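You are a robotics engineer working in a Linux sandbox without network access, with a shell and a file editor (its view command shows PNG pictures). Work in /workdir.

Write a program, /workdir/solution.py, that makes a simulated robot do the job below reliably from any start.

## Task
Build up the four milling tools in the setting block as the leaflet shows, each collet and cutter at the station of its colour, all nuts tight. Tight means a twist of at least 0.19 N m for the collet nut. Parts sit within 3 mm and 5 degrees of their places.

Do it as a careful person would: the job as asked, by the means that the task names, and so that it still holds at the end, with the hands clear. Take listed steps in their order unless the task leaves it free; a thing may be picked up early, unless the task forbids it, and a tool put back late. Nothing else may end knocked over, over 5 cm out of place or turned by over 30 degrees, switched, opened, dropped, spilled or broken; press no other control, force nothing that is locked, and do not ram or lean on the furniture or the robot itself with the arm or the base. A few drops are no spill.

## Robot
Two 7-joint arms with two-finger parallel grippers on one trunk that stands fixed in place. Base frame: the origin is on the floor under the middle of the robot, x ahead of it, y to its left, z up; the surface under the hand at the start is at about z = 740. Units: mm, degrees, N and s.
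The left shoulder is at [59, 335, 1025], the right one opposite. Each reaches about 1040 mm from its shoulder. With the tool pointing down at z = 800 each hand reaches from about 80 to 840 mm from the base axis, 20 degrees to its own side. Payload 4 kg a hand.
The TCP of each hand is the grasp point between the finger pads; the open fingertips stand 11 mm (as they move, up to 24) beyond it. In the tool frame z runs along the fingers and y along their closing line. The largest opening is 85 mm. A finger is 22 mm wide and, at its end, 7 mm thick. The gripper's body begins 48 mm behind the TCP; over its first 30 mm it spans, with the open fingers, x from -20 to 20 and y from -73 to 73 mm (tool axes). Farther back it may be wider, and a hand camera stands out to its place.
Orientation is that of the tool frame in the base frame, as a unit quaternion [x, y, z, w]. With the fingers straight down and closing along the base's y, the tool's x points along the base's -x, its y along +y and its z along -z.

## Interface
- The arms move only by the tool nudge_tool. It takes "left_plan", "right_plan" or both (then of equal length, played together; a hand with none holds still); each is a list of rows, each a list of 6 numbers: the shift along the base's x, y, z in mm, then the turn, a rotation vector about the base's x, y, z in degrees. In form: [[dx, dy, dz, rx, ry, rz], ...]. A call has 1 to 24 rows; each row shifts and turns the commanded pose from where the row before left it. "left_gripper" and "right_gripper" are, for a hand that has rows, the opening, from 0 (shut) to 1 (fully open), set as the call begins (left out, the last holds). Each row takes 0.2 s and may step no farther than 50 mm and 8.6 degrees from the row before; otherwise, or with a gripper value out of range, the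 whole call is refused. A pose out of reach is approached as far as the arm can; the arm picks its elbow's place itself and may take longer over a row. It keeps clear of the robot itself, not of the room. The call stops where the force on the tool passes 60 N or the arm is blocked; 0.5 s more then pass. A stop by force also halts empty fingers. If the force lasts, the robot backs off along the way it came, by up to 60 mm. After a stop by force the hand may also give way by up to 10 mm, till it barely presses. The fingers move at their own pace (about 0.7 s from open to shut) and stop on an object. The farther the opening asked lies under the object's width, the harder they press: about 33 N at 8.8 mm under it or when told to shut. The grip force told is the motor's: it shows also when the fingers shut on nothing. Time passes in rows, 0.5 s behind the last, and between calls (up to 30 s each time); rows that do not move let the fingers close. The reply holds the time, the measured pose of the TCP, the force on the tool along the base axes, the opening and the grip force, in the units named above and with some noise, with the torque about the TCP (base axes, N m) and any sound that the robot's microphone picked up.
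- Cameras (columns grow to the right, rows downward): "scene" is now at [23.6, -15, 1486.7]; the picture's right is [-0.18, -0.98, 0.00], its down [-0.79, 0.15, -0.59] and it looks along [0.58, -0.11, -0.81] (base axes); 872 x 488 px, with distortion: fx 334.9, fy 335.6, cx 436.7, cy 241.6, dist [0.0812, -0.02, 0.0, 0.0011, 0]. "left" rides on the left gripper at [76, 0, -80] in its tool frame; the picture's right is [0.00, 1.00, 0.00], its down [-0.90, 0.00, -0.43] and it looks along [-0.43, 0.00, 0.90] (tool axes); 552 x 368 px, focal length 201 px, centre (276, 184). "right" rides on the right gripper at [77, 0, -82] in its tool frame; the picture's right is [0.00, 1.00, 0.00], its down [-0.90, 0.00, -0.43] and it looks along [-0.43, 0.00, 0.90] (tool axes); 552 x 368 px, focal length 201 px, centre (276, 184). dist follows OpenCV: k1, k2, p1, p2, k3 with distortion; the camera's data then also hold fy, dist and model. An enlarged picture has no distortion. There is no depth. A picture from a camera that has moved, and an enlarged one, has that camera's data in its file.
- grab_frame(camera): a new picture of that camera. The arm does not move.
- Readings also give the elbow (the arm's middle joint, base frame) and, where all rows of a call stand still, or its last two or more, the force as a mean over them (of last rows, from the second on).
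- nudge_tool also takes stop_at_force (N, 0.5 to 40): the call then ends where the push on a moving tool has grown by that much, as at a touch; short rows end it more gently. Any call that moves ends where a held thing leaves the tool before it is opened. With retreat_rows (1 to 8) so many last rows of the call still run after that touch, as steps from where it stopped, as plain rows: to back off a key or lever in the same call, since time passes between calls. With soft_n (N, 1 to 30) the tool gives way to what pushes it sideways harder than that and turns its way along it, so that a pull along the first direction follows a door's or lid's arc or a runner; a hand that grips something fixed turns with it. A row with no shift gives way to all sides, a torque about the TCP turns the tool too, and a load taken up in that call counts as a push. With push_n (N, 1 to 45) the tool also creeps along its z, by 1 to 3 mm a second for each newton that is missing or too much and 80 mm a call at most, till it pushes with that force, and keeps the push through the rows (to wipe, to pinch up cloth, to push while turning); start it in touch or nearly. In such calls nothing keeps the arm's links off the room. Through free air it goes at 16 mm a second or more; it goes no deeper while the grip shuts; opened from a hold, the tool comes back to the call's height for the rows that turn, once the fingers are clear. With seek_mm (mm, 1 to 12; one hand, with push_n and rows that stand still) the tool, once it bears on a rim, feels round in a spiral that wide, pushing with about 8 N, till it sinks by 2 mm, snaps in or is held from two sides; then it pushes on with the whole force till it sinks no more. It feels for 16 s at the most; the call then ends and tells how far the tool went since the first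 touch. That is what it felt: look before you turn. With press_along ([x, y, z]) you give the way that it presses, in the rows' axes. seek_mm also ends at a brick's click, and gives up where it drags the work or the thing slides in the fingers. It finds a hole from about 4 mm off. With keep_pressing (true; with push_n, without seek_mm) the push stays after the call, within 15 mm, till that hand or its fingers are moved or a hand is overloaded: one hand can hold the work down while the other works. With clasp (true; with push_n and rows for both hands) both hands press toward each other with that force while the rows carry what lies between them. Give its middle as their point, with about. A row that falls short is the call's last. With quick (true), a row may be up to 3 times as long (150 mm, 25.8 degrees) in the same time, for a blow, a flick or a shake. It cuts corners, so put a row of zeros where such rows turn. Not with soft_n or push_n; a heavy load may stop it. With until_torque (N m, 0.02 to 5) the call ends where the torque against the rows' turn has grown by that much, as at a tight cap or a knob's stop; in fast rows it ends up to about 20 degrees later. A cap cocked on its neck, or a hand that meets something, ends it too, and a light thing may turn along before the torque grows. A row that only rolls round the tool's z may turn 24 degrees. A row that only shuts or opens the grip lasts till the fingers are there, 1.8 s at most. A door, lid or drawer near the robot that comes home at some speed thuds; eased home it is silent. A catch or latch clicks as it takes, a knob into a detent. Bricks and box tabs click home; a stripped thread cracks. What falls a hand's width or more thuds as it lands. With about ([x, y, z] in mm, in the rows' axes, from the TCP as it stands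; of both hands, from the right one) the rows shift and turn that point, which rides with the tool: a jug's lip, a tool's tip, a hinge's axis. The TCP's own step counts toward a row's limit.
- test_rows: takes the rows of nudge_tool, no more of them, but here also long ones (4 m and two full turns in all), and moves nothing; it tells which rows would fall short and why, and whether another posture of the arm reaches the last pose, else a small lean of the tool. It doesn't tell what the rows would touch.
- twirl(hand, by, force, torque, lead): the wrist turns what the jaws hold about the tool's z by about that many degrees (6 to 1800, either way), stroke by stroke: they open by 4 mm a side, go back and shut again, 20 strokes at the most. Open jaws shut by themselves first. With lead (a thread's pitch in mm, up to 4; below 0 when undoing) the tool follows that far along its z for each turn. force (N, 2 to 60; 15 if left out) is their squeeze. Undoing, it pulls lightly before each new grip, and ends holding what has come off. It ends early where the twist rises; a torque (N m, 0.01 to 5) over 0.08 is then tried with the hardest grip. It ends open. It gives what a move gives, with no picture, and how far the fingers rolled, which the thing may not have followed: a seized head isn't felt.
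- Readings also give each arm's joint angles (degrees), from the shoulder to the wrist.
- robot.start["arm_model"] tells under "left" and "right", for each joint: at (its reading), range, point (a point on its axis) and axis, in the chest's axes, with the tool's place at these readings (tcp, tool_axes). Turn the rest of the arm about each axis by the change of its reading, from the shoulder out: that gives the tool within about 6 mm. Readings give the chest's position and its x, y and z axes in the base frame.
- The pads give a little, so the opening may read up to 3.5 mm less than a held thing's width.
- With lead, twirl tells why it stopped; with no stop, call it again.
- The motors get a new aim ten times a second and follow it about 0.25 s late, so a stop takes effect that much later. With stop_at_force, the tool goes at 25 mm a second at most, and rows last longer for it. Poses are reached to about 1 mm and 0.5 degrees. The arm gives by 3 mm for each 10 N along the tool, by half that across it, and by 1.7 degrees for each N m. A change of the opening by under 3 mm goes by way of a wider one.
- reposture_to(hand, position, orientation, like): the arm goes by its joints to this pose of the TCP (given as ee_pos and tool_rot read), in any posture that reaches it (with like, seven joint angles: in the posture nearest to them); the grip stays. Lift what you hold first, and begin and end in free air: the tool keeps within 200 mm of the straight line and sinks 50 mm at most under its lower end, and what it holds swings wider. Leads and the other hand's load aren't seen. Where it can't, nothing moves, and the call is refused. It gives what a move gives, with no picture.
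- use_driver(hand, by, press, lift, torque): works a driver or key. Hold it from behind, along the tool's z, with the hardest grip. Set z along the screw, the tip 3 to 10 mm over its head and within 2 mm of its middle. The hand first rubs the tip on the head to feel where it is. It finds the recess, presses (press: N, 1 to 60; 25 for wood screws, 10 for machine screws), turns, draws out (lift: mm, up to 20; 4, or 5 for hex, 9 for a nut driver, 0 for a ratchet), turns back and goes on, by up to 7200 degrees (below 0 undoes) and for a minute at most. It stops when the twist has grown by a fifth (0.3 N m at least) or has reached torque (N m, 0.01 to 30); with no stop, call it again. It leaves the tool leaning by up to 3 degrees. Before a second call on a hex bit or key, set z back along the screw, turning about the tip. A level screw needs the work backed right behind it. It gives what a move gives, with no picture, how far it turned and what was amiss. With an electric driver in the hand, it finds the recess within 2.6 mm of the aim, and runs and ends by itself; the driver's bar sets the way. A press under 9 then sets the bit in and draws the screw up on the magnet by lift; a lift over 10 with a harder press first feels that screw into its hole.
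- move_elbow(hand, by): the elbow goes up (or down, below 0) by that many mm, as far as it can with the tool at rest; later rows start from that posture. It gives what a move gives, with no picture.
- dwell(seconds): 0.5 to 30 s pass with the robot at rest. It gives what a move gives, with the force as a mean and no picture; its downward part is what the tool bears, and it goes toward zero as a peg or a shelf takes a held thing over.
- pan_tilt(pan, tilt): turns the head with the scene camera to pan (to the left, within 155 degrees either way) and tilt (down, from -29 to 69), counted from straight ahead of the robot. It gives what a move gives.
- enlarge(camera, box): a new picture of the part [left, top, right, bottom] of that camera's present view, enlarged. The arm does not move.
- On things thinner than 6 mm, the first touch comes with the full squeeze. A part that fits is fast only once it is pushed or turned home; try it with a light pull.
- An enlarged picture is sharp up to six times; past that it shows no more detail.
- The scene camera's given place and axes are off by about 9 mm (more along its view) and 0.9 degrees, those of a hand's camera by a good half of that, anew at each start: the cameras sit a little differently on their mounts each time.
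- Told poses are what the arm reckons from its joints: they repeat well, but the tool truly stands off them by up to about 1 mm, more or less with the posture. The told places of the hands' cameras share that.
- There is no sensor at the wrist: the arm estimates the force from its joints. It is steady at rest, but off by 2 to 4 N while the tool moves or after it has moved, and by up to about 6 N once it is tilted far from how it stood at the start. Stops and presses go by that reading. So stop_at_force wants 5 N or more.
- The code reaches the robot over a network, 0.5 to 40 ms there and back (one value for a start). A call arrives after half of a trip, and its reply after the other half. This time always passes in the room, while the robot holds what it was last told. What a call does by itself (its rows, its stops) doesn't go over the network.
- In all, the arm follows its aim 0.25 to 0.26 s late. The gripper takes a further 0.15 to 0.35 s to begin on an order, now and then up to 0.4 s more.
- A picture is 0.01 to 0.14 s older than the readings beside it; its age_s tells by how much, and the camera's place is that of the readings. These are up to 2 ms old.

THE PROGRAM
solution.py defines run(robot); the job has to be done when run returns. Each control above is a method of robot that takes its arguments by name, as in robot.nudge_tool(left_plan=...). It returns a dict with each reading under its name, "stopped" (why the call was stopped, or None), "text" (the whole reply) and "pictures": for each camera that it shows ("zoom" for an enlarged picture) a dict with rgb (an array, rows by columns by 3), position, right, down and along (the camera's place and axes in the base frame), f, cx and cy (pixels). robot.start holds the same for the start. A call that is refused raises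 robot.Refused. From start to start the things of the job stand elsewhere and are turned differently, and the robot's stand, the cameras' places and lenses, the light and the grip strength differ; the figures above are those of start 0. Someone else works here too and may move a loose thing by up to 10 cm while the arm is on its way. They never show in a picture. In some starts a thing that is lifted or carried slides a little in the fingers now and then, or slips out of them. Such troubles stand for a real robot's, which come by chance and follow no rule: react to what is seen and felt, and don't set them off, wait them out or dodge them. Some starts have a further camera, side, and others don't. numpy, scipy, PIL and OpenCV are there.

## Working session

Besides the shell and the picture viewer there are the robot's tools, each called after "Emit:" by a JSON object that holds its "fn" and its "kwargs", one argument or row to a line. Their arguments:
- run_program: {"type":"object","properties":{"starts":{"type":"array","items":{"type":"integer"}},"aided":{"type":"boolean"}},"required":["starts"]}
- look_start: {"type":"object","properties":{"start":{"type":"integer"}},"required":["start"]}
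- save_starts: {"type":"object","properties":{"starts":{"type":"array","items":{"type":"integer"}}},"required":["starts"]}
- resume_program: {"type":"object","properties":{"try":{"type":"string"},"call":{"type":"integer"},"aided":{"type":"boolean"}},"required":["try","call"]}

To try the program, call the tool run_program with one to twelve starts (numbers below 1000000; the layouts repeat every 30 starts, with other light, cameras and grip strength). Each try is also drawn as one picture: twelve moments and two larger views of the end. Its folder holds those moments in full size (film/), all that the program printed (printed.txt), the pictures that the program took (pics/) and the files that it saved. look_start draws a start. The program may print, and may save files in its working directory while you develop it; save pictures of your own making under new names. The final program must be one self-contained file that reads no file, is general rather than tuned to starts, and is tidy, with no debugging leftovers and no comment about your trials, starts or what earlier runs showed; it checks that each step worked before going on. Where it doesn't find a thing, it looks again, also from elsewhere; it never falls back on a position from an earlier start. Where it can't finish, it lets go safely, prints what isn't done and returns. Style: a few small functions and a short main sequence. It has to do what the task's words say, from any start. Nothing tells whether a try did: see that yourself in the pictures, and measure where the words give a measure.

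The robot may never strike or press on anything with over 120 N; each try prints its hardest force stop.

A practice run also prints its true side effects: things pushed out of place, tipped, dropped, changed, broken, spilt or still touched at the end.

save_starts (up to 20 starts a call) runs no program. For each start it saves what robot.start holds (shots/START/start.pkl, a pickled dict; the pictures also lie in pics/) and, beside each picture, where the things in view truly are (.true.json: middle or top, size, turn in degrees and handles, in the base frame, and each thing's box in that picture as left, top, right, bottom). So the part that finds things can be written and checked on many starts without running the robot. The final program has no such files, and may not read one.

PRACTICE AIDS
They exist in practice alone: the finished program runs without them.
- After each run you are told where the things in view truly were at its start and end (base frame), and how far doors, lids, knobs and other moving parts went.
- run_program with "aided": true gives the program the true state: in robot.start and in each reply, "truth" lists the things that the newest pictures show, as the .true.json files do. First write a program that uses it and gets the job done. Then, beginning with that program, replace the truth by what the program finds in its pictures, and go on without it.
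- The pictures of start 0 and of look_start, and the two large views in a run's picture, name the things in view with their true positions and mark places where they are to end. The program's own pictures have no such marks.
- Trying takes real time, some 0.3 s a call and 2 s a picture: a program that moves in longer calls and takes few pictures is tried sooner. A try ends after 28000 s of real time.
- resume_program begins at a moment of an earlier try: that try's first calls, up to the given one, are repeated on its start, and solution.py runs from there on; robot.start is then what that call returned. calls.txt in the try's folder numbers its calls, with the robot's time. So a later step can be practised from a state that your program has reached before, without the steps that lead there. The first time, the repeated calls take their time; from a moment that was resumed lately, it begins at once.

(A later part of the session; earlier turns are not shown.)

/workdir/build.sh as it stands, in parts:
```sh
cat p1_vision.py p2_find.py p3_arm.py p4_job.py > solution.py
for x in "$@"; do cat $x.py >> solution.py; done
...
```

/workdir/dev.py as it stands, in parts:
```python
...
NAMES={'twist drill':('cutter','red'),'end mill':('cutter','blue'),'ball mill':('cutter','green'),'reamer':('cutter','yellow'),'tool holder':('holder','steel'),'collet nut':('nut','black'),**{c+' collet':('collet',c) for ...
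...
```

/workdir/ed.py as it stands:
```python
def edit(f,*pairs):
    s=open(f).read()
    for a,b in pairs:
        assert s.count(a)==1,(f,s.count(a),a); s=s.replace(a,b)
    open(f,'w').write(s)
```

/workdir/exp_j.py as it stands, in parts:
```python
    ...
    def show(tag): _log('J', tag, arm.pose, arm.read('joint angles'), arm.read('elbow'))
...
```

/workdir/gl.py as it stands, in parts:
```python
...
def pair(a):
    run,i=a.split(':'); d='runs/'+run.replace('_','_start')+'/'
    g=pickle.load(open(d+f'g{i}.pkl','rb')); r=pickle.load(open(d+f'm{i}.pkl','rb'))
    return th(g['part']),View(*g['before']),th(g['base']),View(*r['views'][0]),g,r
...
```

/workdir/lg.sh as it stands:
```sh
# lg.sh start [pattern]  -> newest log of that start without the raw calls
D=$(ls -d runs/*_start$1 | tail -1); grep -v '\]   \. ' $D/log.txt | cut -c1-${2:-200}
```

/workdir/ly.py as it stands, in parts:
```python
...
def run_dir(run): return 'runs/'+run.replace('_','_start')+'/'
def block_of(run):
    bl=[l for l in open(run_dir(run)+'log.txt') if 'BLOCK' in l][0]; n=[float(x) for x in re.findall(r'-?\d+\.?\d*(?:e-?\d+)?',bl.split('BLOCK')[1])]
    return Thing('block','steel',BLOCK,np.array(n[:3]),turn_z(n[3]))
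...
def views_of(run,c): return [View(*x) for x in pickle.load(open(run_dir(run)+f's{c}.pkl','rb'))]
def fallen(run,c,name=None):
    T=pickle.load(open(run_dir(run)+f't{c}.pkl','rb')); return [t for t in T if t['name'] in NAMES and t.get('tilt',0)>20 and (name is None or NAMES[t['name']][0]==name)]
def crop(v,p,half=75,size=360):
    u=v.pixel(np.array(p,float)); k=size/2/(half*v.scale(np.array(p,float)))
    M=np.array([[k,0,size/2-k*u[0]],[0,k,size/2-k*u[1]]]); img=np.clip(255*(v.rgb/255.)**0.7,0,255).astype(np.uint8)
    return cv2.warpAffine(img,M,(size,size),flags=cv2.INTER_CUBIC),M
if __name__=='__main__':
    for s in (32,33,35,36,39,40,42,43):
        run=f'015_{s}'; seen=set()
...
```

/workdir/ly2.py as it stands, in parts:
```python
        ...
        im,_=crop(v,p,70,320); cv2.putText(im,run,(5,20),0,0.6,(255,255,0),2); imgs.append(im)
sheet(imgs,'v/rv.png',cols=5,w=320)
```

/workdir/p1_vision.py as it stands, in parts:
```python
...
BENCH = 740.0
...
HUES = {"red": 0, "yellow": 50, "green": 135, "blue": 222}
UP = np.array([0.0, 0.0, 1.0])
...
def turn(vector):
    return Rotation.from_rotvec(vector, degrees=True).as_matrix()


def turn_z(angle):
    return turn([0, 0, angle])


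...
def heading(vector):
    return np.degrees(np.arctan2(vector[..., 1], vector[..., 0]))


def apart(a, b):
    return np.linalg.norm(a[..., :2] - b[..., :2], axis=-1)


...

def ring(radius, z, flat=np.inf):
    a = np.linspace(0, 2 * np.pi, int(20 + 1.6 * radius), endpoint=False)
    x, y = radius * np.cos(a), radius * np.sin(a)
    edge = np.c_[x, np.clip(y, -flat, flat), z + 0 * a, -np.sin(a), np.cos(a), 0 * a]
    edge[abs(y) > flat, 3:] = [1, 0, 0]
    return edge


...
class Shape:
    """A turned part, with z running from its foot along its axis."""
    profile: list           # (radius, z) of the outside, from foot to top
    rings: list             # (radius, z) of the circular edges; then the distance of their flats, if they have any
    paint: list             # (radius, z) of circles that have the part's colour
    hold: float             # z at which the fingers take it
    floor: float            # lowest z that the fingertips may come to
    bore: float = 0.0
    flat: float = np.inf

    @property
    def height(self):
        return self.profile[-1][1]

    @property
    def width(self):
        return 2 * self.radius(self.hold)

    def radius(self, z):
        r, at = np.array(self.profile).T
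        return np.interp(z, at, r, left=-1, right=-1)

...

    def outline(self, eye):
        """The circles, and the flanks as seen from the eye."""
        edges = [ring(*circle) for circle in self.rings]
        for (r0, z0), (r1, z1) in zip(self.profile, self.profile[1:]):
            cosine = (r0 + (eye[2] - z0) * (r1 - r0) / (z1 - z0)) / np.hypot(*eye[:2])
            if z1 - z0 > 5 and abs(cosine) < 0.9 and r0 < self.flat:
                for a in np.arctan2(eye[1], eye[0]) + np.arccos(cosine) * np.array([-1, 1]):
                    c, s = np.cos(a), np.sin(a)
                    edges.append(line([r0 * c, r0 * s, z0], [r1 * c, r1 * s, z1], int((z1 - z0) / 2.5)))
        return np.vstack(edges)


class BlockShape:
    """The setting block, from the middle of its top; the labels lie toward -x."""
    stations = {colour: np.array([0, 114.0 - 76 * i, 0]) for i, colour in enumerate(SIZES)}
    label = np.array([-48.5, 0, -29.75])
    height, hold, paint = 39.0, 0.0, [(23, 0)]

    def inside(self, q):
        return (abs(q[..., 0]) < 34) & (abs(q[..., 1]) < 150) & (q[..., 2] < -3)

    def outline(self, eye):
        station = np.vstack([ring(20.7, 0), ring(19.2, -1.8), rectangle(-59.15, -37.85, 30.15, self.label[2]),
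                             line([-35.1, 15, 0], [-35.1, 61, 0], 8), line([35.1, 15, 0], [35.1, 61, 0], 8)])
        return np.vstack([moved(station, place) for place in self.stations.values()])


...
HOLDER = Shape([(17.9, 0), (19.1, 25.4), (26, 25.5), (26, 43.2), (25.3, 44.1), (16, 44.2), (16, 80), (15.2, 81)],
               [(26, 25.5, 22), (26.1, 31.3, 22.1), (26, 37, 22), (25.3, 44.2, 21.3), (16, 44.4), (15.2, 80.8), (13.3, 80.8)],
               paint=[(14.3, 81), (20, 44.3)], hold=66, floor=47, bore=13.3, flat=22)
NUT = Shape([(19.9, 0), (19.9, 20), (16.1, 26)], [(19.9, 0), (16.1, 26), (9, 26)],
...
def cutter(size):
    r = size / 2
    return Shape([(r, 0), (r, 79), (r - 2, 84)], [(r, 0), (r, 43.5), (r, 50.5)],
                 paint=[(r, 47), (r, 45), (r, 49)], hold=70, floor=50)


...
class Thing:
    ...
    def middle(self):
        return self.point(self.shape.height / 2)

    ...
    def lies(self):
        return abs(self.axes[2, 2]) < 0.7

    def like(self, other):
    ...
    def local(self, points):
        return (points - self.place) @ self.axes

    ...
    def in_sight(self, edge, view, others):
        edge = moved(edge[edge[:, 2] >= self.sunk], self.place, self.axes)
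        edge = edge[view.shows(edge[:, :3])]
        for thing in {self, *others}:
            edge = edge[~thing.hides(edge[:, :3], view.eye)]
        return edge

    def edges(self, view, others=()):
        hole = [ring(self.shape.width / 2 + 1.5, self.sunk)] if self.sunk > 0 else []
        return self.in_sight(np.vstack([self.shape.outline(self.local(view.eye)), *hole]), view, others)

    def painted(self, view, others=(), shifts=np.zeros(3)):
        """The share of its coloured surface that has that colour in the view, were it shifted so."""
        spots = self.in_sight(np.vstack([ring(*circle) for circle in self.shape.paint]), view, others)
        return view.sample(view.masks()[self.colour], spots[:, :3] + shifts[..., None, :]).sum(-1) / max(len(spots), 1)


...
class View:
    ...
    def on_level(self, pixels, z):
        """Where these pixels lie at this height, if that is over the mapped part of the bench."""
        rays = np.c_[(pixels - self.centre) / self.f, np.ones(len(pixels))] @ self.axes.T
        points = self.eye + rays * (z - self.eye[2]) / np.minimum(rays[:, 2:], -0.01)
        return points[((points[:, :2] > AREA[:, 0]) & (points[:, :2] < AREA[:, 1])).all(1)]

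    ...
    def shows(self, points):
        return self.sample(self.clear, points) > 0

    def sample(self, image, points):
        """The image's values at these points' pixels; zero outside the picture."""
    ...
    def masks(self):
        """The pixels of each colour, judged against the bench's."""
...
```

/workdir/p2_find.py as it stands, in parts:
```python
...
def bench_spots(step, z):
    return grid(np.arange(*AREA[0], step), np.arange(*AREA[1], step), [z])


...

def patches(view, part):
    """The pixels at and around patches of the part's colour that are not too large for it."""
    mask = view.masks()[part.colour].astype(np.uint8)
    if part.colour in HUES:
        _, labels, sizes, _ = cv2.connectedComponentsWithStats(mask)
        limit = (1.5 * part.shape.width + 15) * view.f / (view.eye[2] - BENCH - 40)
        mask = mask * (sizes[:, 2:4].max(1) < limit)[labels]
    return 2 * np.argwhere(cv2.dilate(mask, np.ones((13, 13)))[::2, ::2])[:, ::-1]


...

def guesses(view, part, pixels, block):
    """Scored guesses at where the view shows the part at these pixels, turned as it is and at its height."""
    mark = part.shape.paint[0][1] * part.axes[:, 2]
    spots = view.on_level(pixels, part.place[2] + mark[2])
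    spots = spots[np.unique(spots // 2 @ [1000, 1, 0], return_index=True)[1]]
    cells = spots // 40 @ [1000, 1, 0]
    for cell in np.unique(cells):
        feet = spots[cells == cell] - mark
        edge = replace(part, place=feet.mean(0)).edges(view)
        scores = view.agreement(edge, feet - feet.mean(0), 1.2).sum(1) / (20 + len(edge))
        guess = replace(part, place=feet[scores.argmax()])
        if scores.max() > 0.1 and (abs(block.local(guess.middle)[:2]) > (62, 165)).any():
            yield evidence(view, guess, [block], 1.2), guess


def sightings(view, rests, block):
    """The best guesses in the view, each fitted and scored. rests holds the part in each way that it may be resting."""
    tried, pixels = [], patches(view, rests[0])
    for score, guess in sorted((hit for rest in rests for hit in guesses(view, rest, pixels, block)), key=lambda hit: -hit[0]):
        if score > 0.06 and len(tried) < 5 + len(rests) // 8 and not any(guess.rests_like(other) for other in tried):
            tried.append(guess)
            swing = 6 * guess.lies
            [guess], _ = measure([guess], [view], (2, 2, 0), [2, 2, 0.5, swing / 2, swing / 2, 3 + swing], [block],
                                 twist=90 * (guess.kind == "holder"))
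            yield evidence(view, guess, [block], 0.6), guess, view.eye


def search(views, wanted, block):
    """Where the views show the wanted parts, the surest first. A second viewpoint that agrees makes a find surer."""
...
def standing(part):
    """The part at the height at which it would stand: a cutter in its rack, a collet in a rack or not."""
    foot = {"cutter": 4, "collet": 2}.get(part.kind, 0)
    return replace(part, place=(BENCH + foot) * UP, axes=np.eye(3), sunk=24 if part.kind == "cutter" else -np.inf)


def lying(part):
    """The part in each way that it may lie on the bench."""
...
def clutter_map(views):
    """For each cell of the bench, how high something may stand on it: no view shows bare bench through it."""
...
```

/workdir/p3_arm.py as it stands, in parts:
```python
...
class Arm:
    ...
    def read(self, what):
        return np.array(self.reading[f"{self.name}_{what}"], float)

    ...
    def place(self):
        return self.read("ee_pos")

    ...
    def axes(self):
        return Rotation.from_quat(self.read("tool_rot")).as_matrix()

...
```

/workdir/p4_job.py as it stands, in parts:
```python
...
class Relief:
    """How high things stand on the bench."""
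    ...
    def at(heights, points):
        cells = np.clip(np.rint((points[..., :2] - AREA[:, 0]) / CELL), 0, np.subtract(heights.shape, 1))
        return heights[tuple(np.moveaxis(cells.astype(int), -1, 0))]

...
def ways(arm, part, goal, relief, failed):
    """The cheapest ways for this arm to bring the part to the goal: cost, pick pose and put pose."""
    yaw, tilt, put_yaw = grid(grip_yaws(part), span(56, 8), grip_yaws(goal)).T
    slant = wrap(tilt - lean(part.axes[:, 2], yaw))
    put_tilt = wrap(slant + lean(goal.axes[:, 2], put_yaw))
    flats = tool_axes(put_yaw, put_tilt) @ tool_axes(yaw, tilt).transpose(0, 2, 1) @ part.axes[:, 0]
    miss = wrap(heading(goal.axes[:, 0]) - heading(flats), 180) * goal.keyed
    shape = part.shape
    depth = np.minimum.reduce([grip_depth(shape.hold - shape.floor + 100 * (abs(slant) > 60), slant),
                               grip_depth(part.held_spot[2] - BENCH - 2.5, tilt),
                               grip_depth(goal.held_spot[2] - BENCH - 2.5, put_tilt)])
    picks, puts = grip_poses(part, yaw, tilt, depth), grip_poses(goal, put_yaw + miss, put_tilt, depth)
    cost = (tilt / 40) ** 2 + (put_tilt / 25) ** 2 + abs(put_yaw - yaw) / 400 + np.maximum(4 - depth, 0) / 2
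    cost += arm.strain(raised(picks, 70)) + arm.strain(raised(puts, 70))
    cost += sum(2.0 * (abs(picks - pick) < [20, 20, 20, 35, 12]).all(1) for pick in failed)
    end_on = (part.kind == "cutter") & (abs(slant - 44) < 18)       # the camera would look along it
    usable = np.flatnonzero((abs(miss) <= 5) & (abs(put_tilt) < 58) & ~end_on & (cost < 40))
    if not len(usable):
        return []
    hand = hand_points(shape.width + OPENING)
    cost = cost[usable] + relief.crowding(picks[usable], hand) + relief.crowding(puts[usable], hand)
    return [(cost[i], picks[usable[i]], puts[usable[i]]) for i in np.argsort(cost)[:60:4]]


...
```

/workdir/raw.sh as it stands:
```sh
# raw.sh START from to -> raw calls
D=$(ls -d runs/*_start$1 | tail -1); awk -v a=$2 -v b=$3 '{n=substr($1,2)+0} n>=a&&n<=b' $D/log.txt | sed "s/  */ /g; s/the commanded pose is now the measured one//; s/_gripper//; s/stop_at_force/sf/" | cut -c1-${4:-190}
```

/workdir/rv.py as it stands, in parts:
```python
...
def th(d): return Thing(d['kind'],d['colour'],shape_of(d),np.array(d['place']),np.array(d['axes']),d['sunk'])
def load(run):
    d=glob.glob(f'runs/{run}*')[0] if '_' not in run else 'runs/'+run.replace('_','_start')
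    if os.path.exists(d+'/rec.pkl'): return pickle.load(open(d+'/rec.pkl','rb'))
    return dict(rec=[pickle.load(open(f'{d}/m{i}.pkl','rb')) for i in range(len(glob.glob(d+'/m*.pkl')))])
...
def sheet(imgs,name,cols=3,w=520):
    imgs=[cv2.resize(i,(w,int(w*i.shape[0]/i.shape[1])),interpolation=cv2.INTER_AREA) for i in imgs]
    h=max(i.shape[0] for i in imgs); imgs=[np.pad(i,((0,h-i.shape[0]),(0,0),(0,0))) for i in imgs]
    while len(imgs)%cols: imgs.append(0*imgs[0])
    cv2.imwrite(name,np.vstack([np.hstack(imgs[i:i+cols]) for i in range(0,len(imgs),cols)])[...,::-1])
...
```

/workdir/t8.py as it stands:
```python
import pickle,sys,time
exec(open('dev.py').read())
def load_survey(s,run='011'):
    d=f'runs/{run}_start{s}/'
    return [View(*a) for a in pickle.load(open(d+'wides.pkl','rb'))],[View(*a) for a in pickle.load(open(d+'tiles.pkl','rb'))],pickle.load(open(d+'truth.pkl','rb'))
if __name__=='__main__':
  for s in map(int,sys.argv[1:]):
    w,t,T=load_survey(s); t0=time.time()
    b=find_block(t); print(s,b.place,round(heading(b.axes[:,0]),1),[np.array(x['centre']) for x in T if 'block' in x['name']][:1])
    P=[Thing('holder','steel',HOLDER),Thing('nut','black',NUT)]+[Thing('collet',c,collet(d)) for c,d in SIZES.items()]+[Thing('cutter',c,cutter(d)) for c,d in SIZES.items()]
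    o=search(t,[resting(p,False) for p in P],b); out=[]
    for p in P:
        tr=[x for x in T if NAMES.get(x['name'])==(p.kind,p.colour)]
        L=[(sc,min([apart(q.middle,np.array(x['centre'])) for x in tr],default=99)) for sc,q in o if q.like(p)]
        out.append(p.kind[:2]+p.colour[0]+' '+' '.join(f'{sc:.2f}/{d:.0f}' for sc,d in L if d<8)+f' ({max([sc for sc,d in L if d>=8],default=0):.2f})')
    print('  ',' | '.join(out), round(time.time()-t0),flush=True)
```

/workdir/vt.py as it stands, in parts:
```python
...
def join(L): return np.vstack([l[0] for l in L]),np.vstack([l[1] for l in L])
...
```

View /workdir/runs/015_start32/film.png

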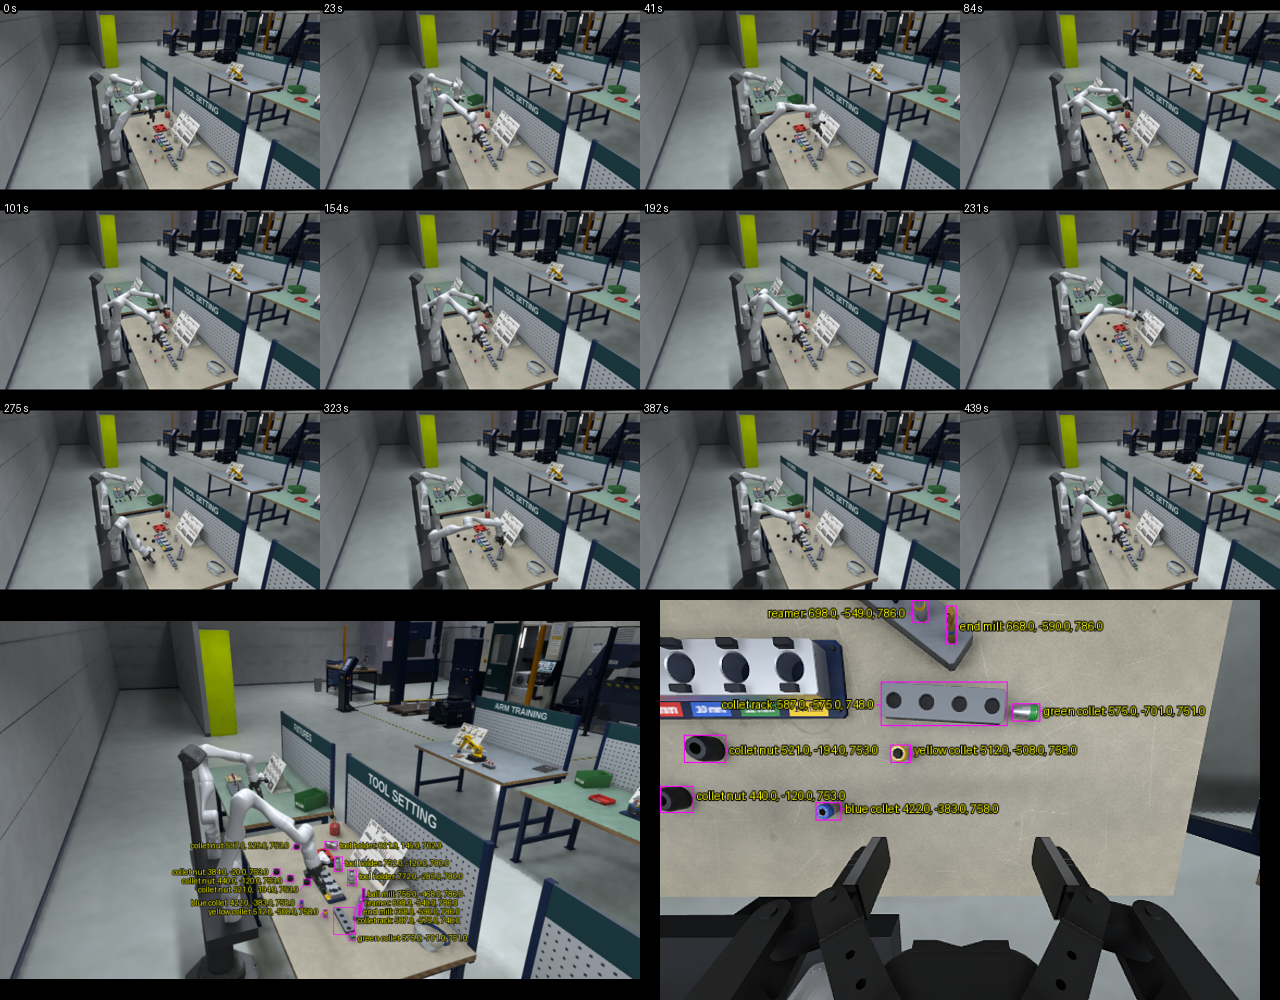

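```bash
cd /workdir && for s in 32 33 35 36 39 40 42 43; do bash lg.sh $s 220 | grep "^\[7[0-9] .* S holder" | sed 's/  */ /g' | cut -c1-150; done; bash lg.sh 32 | grep -m2 PLAN;  bash raw.sh 33 276 281 200; bash raw.sh 33 296 299 200; bash raw.sh 40 620 623 200
```

```text
[76 47] S holder steel 1 1.11@754,-119 1.09@773,-285 1.00@867,56 0.45@903,143 0.25@588,-507 0.25@584,-627
[76 47] S holder steel 25 1.11@754,-119 1.09@773,-285 1.00@867,56 0.59@984,-103L178 0.55@555,-307L0 0.47@754,-98L-77
[76 46] S holder steel 1 1.16@559,-301 1.12@638,217 1.09@655,-57 1.02@762,-326 0.35@563,-324 0.30@555,-281
[76 46] S holder steel 1 1.12@393,-26 1.07@737,-98 1.02@739,-230 0.69@830,110 0.29@740,-259 0.29@580,-419
[76 47] S holder steel 1 1.20@523,-196 1.03@741,-42 0.85@400,151 0.72@624,320 0.38@573,-542 0.29@740,-20
[76 46] S holder steel 1 1.16@532,-136 1.07@815,-159 1.02@682,288 0.96@528,295 0.26@630,-519 0.21@749,-525
[76 46] S holder steel 1 1.12@766,-298 1.10@665,254 1.07@857,76 0.90@441,-152 0.29@575,-540 0.24@577,-454
[76 48] S holder steel 1 1.18@735,176 1.15@706,-125 1.12@651,-35 1.06@619,278 0.26@490,-116 0.24@536,-573
[76 47] S holder steel 1 1.11@723,-242 1.10@714,-52 1.08@316,161 0.68@843,211 0.45@538,-490 0.32@621,-360
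[78 78] PLAN holder steel left [862.   59.1 814.2 -30.   40. ] [ 627.4 -130.2  826.1  -52.1   40. ] seat
[106 145] PLAN holder steel left [900.5 146.7 814.3 -10.   40. ] [ 627.1 -130.5  826.1  -48.6   40. ] seat
[276 333] M 17 sight collet q 0.80 p 0.93 moved [-0.4 -0.6 -0.5] at [ 563.1 -454.7 748.8] err [-0.9 -1. -0.9] tilt 82.9/84
[277 334] . nudge r 2 [-1.3 0.2 -0.1] -> [ 590.2 -435. 811.4] F [-0.3 1.3 -1.2] w 38.5 J [-24 60 -43 68 45 81 14] 
[278 337] . nudge r 11 [ 0. 0. -43.2] {'sf': 9} -> [ 589.9 -435.3 768.8] F [-0.3 0.8 -1.5] w 38.5 J [-24 64 -41 69 46 76 13] 
[279 338] . nudge r 1 [0. 0. 0.] {'right': 0.0} -> [ 589.9 -435.3 769. ] F [-0.2 0.5 -1.3] w 24.0 J [-24 64 -41 69 46 76 13] 
[281 340] . nudge r 24 [-141.6 357.5 111. ] -> [ 583.6 -414.3 880.5] F [ 0.7 1.4 -1.6] w 0.0 J [-23 54 -45 69 43 86 20] STOP ['stopped in row 7 (right hand): the held thing left the tool; ']
[281 340] X transfer the collet slipped out of the fingers
[296 351] M 18 sight collet q 0.78 p 1.00 moved [-1.3 0.3 -1.3] at [ 583. -439.7 748.5] err [-0.7 -0.2 -1.3] tilt 83.1/84
[297 353] . nudge r 6 [-2.1 1.1 -0.6] -> [ 609.2 -441.2 809. ] F [ 0.7 1.3 -1.5] w 38.5 J [-34 50 -38 89 40 46 -23] 
[298 356] . nudge r 11 [ 0. 0. -42.2] {'sf': 9} -> [ 609.4 -442. 778.2] F [-1. 0.8 -0.9] w 38.5 J [-32 52 -36 90 43 42 -26] STOP 
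[299 357] . nudge r 2 [ 0.2 0. 30.7] -> [ 609.7 -441.7 808.3] F [ 0.5 1.2 -1.1] w 38.5 J [-34 50 -38 88 40 46 -23] 
[299 357] X transfer the fingers met something beside the collet
[620 792] M 22 sight cutter q 0.48 p 1.00 moved [-0.5 -1.6 0.8] at [800.9 15.2 744.5] err [-0.1 1.8 0.1] tilt 89.2/90
[621 794] . nudge r 8 [-0.7 0.4 0.9] -> [711.8 16.3 806.5] F [-2.5 0.4 1.9] w 23.9 J [ 32 56 -10 78 73 32 -96] 
[622 796] . nudge r 10 [ 0. 0. -38.5] {'sf': 9} -> [712.3 16.2 788.8] F [-2. -1. 3.9] w 23.7 J [ 32 57 -8 78 75 30 -99] STOP 
[623 797] . nudge r 2 [-0.3 -0.3 17.4] -> [711.5 15.6 805.5] F [-1.4 0.8 1.4] w 23.9 J [ 32 56 -9 78 73 31 -97] 
[623 797] X transfer the fingers met something beside the cutter
```

```bash
cd /workdir && for s in 39 42 40; do bash lg.sh $s 200 | grep "sight cutter.*tilt [89]" | sed 's/  */ /g' | cut -c1-150 | head -3; done; cat > ly3.py <<'E'
exec(open('ly.py').read().split("if __name__=='__main__':\n    for s")[0])
imgs=[]
for run,c in [('015_32',338),('015_33',362),('015_39',607),('015_40',617),('015_42',592)]:
    t=fallen(run,c,'cutter')[0]; p=np.array(t['centre']); V=[v for v in views_of(run,c) if v.shows(p[None]+[[0,0,0],[30,0,0],[-30,0,0],[0,30,0],[0,-30,0]]).all()]
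    print(run,len(V))
    for v in V[:1]:
        im,_=crop(v,p,70,340); cv2.putText(im,run,(5,20),0,0.6,(255,255,0),2); imgs.append(im)
for run,i in [('015_39',22),('015_39',27),('015_40',22),('015_42',16),('015_33',18)]:
    r=pickle.load(open(run_dir(run)+f'm{i}.pkl','rb')); im=show(r,raw=True); im=np.pad(im,((0,im.shape[1]-im.shape[0]),(0,0),(0,0))); imgs.append(im)
sheet(imgs,'v/rv.png',cols=5,w=360)
E
python3 ly3.py
```

```text
[610 783] M 22 sight cutter q 0.75 p 0.92 moved [-3.3 0.2 -2.5] at [ 711.6 -385.8 744.3] err [-1.4 0.4 -2.2] tilt 90.6/90
[625 810] M 24 sight cutter q 0.59 p 0.79 moved [-4.4 -0.7 -1.5] at [502.4 -52.3 744.5] err [ 0.4 -0.1 -2.3] tilt 91.1/90
[640 835] M 26 sight cutter q 0.64 p 0.88 moved [-0.1 -0.1 -0.4] at [502.8 -52.9 744.1] err [-0.2 0.1 -3. ] tilt 91.5/90
[595 748] M 16 sight cutter q 0.35 p 1.00 moved [-0.7 1.1 4. ] at [ 616.2 -448.7 751.1] err [ 7.6 -8.1 1.9] tilt 93.0/90
[611 772] M 18 sight cutter q 0.28 p 1.00 moved [ 0. -2.6 -0.6] at [482.5 -30.1 746.4] err [11.5 -0.3 -0.2] tilt 89.5/90
[620 792] M 22 sight cutter q 0.48 p 1.00 moved [-0.5 -1.6 0.8] at [800.9 15.2 744.5] err [-0.1 1.8 0.1] tilt 89.2/90
[626 801] M 23 sight cutter q 0.51 p 1.00 moved [-0.4 -1.1 0.7] at [800.5 14.1 745.3] err [-0.5 1.6 0.8] tilt 89.3/90
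[633 818] M 24 sight cutter q 0.69 p 1.00 moved [ 0.6 -2. -0.1] at [801.1 12.1 745.1] err [ 0.2 1.4 -0.6] tilt 91.0/90
015_32 4
015_33 2
015_39 6
015_40 0
015_42 4
```

View /workdir/v/rv.png

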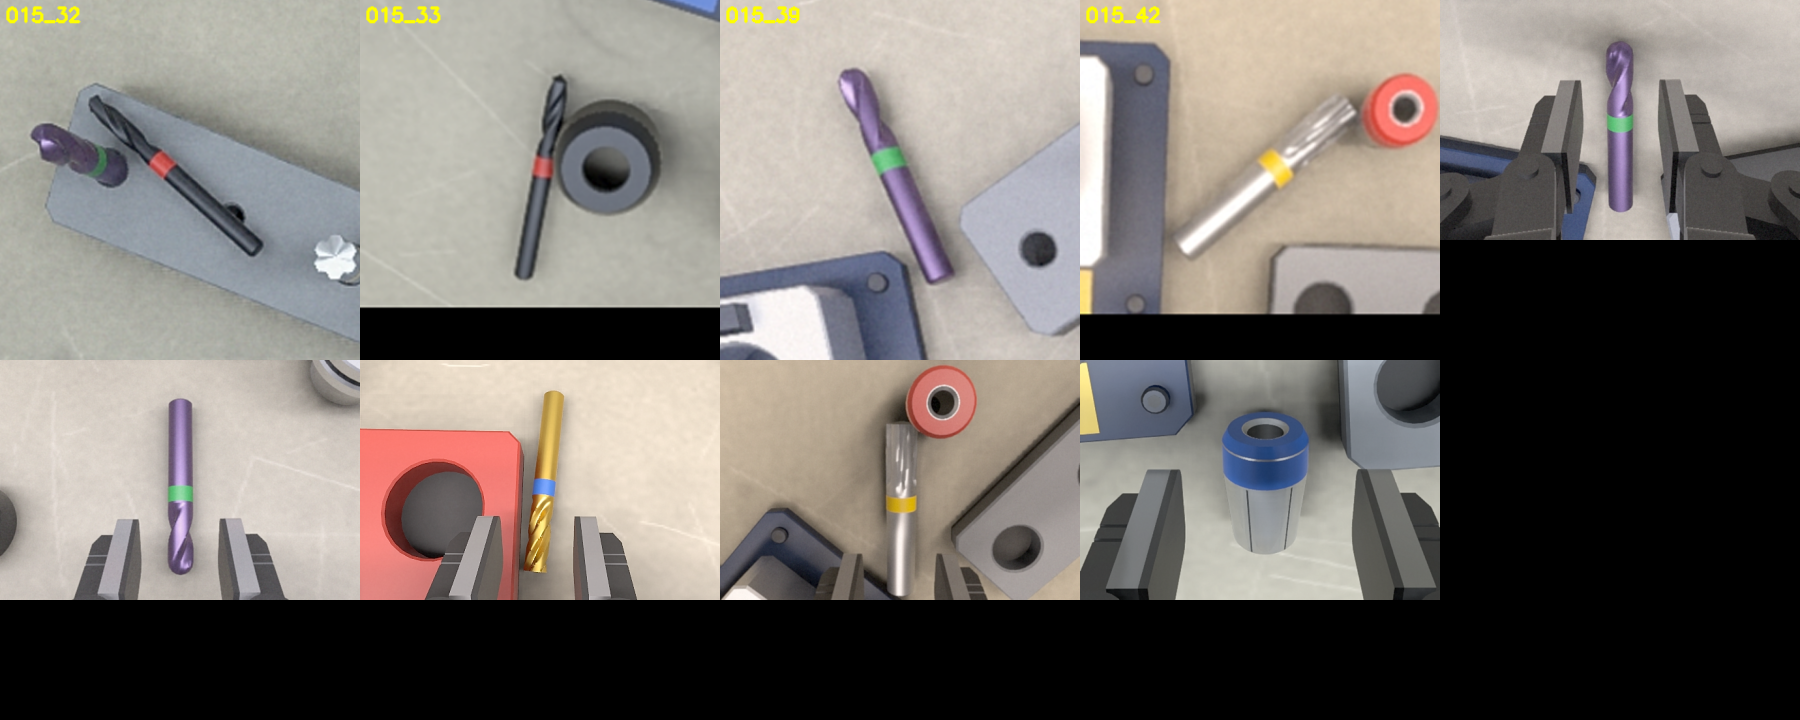

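```bash
cd /workdir && cp p1_vision.py p1.bak && cp p2_find.py p2.bak && cp p3_arm.py p3.bak && cp p4_job.py p4.bak && python3 - <<'E'
from ed import edit
edit('p1_vision.py',
('''    hold: float             # z at which the fingers take it
''','''    hold: float             # z at which the fingers take it
'''),
('''    flat: float = np.inf

''','''    flat: float = np.inf
    side_rings: list = ()   # further circular edges, which show when it lies
    groove: list = ()       # dark circles by which it is known when it lies

'''),
('''    def outline(self, eye):
        """The circles, and the flanks as seen from the eye."""
        edges = [ring(*circle) for circle in self.rings]
''','''    def outline(self, eye, lying):
        """The circles, and the flanks as seen from the eye."""
        edges = [ring(*circle) for circle in [*self.rings, *self.side_rings * lying]]
'''),
('''    height, hold, paint = 39.0, 0.0, [(23, 0)]
''','''    height, hold, paint = 39.0, 0.0, [(23, 0)]
'''),
('''    def outline(self, eye):
        station''','''    def outline(self, eye, lying):
        station'''),
('''hold=66, floor=47, bore=13.3, flat=22)''','''hold=66, floor=47, bore=13.3, flat=22,
               side_rings=[(17.4, 0), (16, 66.5)], groove=[(26, 34.2, 22)])'''),
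('''hold=70, floor=50)''','''hold=70, floor=50, side_rings=[(r / 2, 84)])'''),
('self.shape.outline(self.local(view.eye)), *hole]','self.shape.outline(self.local(view.eye), self.lies), *hole]'),
('''        return abs(self.axes[2, 2]) < 0.7
''','''        return bool(abs(self.axes[2, 2]) < 0.7)

    @property
    def paint(self):
        """The colour by which it is known, and the circles that have it."""
        return ("black", self.shape.groove) if self.lies and self.shape.groove else (self.colour, self.shape.paint)
'''),
('''        spots = self.in_sight(np.vstack([ring(*circle) for circle in self.shape.paint]), view, others)
        return view.sample(view.masks()[self.colour], spots''','''        colour, circles = self.paint
        spots = self.in_sight(np.vstack([ring(*circle) for circle in circles]), view, others)
        return view.sample(view.masks()[colour], spots'''))
edit('p2_find.py',
('''def patches(view, part):
    """The pixels at and around patches of the part's colour that are not too large for it."""
    mask = view.masks()[part.colour].astype(np.uint8)
    if part.colour in HUES:
        _, labels, sizes, _ = cv2.connectedComponentsWithStats(mask)
        limit = (1.5 * part.shape.width + 15) * view.f''','''@lru_cache(2)
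def patches(view, colour, width):
    """The pixels at and around patches of this colour that are not too large for a part of this width."""
    mask = view.masks()[colour].astype(np.uint8)
    if colour in HUES:
        _, labels, sizes, _ = cv2.connectedComponentsWithStats(mask)
        limit = (1.5 * width + 15) * view.f'''),
('''def guesses(view, part, pixels, block):
    """Scored guesses at where the view shows the part at these pixels, turned as it is and at its height."""
    mark = part.shape.paint[0][1] * part.axes[:, 2]
    spots = view.on_level(pixels, part.place[2] + mark[2])
''','''def guesses(view, part, block):
    """Scored guesses at where the view shows the part, turned as it is and at its height."""
    colour, [(radius, z, *_), *_] = part.paint
    mark = z * part.axes[:, 2] + 0.8 * radius * part.lies * UP
    spots = view.on_level(patches(view, colour, part.shape.width), part.place[2] + mark[2])
'''),
('''    tried, pixels = [], patches(view, rests[0])
''','''    tried = []
'''),
('guesses(view, rest, pixels, block)','guesses(view, rest, block)'),
('''    shape = part.shape
    slope, height = (6.5, 9.6) if part.kind == "collet" else (0, min(shape.flat + 2, max(shape.profile)[0]))
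    rests = [replace(part, place=(BENCH + height) * UP, axes=turn_z(yaw) @ turn([0, 90 - slope, 0]), sunk=-np.inf)
             for yaw in range(0, 360, 15)]
''','''    shape, r = part.shape, part.shape.radius(0)
    levels = {"holder": [(23, 0), (17, 18)], "collet": [(r, 6.5)], "cutter": [(r, 0), (r + 28, 0)], "nut": [(r, 0)]}
    rests = [replace(part, place=(BENCH + height) * UP, axes=turn_z(yaw) @ turn([0, 90 - slope, 0]) @ turn_z(90), sunk=-np.inf)
             for height, slope in levels[part.kind] for yaw in range(0, 360, 15)]
'''))
E
cat > t15.py <<'E'
# lying search on recorded views: true score / error, best false
exec(open('ly.py').read().split("if __name__=='__main__':\n    for s")[0])
def shape_for(kind,colour): return th(dict(kind=kind,colour=colour,place=np.zeros(3),axes=np.eye(3),sunk=-np.inf))
for a in sys.argv[1:]:
    run,c,kind=a.split(':'); c=int(c); V=views_of(run,c); b=block_of(run); t0=time.time()
    F=fallen(run,c,kind) if not kind.count('-') else []
    kc=NAMES[F[0]['name']] if F else tuple(kind.split('-')) if '-' in kind else (kind,'steel' if kind=='holder' else 'black')
    p=shape_for(*kc); o=search(V,[[standing(p)]+lying(p)],b); out=[]
    for sc,q in [x for x in o if x[1].lies][:4]:
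        e=q.middle-F[0]['centre'] if F else np.full(3,99)
        out.append(f'{sc:.2f}'+(f' TRUE{np.int32(np.rint(e))} tilt{np.degrees(np.arccos(q.axes[2,2])):.0f} h{heading(q.axes[:,2]):.0f}' if np.hypot(*e[:2])<25 else f'@{q.middle[0]:.0f},{q.middle[1]:.0f}'))
    print(a,len(V),' | '.join(out),f'{time.time()-t0:.0f}s',flush=True)
E
(python3 t15.py 015_32:104:holder 015_35:158:holder 015_36:135:holder 015_39:100:holder 015_40:138:holder 015_42:102:holder 015_43:100:holder 015_35:226:holder 015_39:167:holder > a.txt &  python3 t15.py 015_32:338:cutter 015_33:362:cutter 015_39:607:cutter 015_40:617:cutter 015_42:592:cutter 015_33:205:collet 015_33:293:collet 015_32:281:collet 015_32:76:holder 015_43:76:holder > b.txt; wait); cat a.txt b.txt
```

```text
Still running in the background as job /tmp/bash_jobs.1000/4e2a7b1650e3 (pid 10242).
```

```bash
cd /workdir; cat /tmp/bash_jobs.1000/4e2a7b1650e3/rc 2>/dev/null; cat a.txt b.txt; ps aux | grep t15 | grep -v grep | wc -l
```

```text
0
015_32:104:holder 8 0.56 TRUE[-3  0  1] tilt90 h134 | 0.31@670,-30 | 0.23@703,-29 | 0.23@893,-366 119s
015_35:158:holder 8 0.65 TRUE[0 0 0] tilt91 h-163 | 0.27 TRUE[16 13  9] tilt75 h-0 | 0.15@599,-33 | 0.15 TRUE[  8 -19   1] tilt89 h-150 81s
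015_36:135:holder 8 0.55 TRUE[ 1 -1  1] tilt72 h107 | 0.43@403,264 | 0.22@594,147 | 0.17 TRUE[  7 -22   0] tilt72 h-74 55s
015_39:100:holder 8 0.45 TRUE[1 0 1] tilt89 h-119 | 0.21@493,648 | 0.17@446,605 | 0.16@465,187 56s
015_40:138:holder 8 0.66 TRUE[2 2 2] tilt91 h131 | 0.31@729,141 | 0.28@663,24 | 0.28@765,164 80s
015_42:102:holder 8 0.43 TRUE[-2 -5 -3] tilt91 h-166 | 0.23@583,168 | 0.21@647,210 | 0.21@449,321 64s
015_43:100:holder 8 0.60 TRUE[-1  0  2] tilt92 h179 | 0.19@1063,607 | 0.16@1011,591 | 0.15@848,-167 80s
015_35:226:holder 44 0.74 TRUE[1 0 0] tilt90 h-164 | 0.31@734,-394 | 0.29@554,-318 | 0.27@917,-465 409s
015_39:167:holder 44 0.74 TRUE[0 0 0] tilt90 h-117 | 0.29@1003,-227 | 0.28@787,27 | 0.27@986,-266 387s
015_32:338:cutter 8 0.50 TRUE[1 1 1] tilt93 h31 | 0.30@914,-314 | 0.19@958,-322 | 0.18@934,-301 4s
015_33:362:cutter 8 0.32@936,-335 | 0.31 TRUE[2 0 0] tilt90 h-0 | 0.25@898,-316 | 0.14@703,-30 3s
015_39:607:cutter 8 0.70 TRUE[2 0 0] tilt91 h13 | 0.04@986,-339 2s
015_40:617:cutter 8 0.65 TRUE[0 2 1] tilt93 h176 | 0.24@901,-480 | 0.22 TRUE[-10 -16  26] tilt86 h-177 | 0.20@877,-450 5s
015_42:592:cutter 8 0.47 TRUE[ 2 -1  1] tilt92 h-48 | 0.06@696,-603 3s
015_33:205:collet 8 0.37 TRUE[ 0 -1 -1] tilt84 h35 | 0.14@609,-431 | 0.09@593,-415 | 0.09 TRUE[-7 23  0] tilt82 h-58 4s
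015_33:293:collet 8 0.59 TRUE[ 1 -1 -1] tilt85 h-5 | 0.09@628,-436 | 0.05@602,-276 | 0.04@716,-423 4s
015_32:281:collet 8 0.84 TRUE[1 1 0] tilt83 h-168 | 0.08@380,-539 | 0.00@395,-571 2s
015_32:76:holder 44 0.27@908,-417 | 0.25@743,-22 | 0.24@913,-290 | 0.24@628,241 399s
015_43:76:holder 44 0.31@560,-396 | 0.28@670,-449 | 0.26@889,-131 | 0.25@704,147 364s
0
```

```bash
cd /workdir && python3 - <<'E'
from ed import edit
edit('p2_find.py',
('''    if colour in HUES:
        _, labels, sizes, _ = cv2.connectedComponentsWithStats(mask)
        limit = (1.5 * width + 15) * view.f / (view.eye[2] - BENCH - 40)
        mask = mask * (sizes[:, 2:4].max(1) < limit)[labels]
''','''    limit = int((1.5 * width + 15) * view.f / (view.eye[2] - BENCH - 40))
    if colour in HUES:
        _, labels, sizes, _ = cv2.connectedComponentsWithStats(mask)
        mask = mask * (sizes[:, 2:4].max(1) < limit)[labels]
    if colour == "black":
        mask = cv2.morphologyEx(mask, cv2.MORPH_TOPHAT, np.ones((limit, limit)))
'''),
('patches(view, colour, part.shape.width)','patches(view, colour, part.shape.width * (colour == part.colour))'))
E
cat > t16.py <<'E'
exec(open('ly.py').read().split("if __name__=='__main__':\n    for s")[0])
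import cProfile,pstats
V=views_of('015_32',104); b=block_of('015_32'); p=Thing('holder','steel',HOLDER)
cProfile.run('o=search(V[:3],[[standing(p)]+lying(p)],b)','prof'); pstats.Stats('prof').sort_stats('cumtime').print_stats(16)
E
python3 t16.py | grep -v "^$" | cut -c1-130 | tail -19
```

```text
   Ordered by: cumulative time
   List reduced from 263 to 16 due to restriction <16>
   ncalls  tottime  percall  cumtime  percall filename:lineno(function)
        1    0.000    0.000   44.729   44.729 {built-in method builtins.exec}
        1    0.000    0.000   44.729   44.729 <string>:1(<module>)
        1    0.000    0.000   44.728   44.728 <string>:77(search)
      5/2    0.003    0.001   44.714   22.357 {built-in method builtins.sorted}
       34    0.000    0.000   44.714    1.315 <string>:79(<genexpr>)
       36    0.005    0.000   44.714    1.242 <string>:65(sightings)
     3512    0.005    0.000   42.107    0.012 <string>:68(<genexpr>)
     3656    0.445    0.000   42.102    0.012 <string>:49(guesses)
    12791    0.081    0.000   23.499    0.002 <string>:229(edges)
    12725    2.875    0.000   17.019    0.001 <string>:308(agreement)
    32963    3.549    0.000   13.407    0.000 <string>:273(sample)
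    16432    0.521    0.000   13.077    0.001 <string>:222(in_sight)
    12791    0.911    0.000   11.309    0.001 <string>:127(outline)
    24605    5.780    0.000   11.003    0.000 <string>:217(hides)
     3542    0.025    0.000   10.359    0.003 <string>:45(evidence)
   117448    2.183    0.000    8.244    0.000 <string>:74(ring)
```

```bash
cd /workdir && python3 - <<'E'
from ed import edit
edit('p1_vision.py',('def ring(radius, z, flat=np.inf):','@lru_cache(None)\ndef ring(radius, z, flat=np.inf):'))
E
cat > t17.py <<'E'
exec(open('t8.py').read().split("if __name__")[0])
ims=[]
for s in (2,3,10):
    w,t,T=load_survey(s); c=clutter_map(w)
    if s==2:
        for y in (-100,-200,-300): print(y,[int(Relief.at(c,np.array([x,y]))-BENCH) for x in range(820,1060,20)])
        print([(x['name'],x['centre'],x['size']) for x in T if x['name'] not in NAMES])
    im=cv2.applyColorMap(np.uint8(np.clip((c-BENCH)*2,0,255)),cv2.COLORMAP_JET)[::-1,::-1]
    im=cv2.resize(im,None,fx=2,fy=2,interpolation=cv2.INTER_NEAREST)
    # top view of the bench at rack height from the most overhead tile
    sp=bench_spots(2,BENCH+15); best=np.full(len(sp),1e9); rgb=np.zeros((len(sp),3),np.uint8)
    for v in t:
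        d=np.where(v.shows(sp),apart(sp,v.eye),1e9); m=d<best; best[m]=d[m]; rgb[m]=v.sample(v.rgb,sp[m])
    top=rgb.reshape(440,-1,3)[::-1,::-1,::-1].copy()
    cs,_=cv2.findContours(cv2.resize(np.uint8(c>BENCH)[::-1,::-1],None,fx=2,fy=2,interpolation=cv2.INTER_NEAREST),cv2.RETR_LIST,cv2.CHAIN_APPROX_NONE)
    cv2.drawContours(top,cs,-1,(255,0,255),1); ims.append(np.hstack([im,top]))
cv2.imwrite('v/rv.png',np.vstack(ims[:2]))
E
python3 t17.py
```

```text
-100 [0, 0, 0, 0, 40, 25, 30, 25, 30, 70, 60, 103]
-200 [0, 0, 55, 75, 97, 95, 113, 100, 90, 179, 60, 50]
-300 [0, 0, 0, 0, 25, 49, 97, 146, 196, 245, 260, 260]
[]
```

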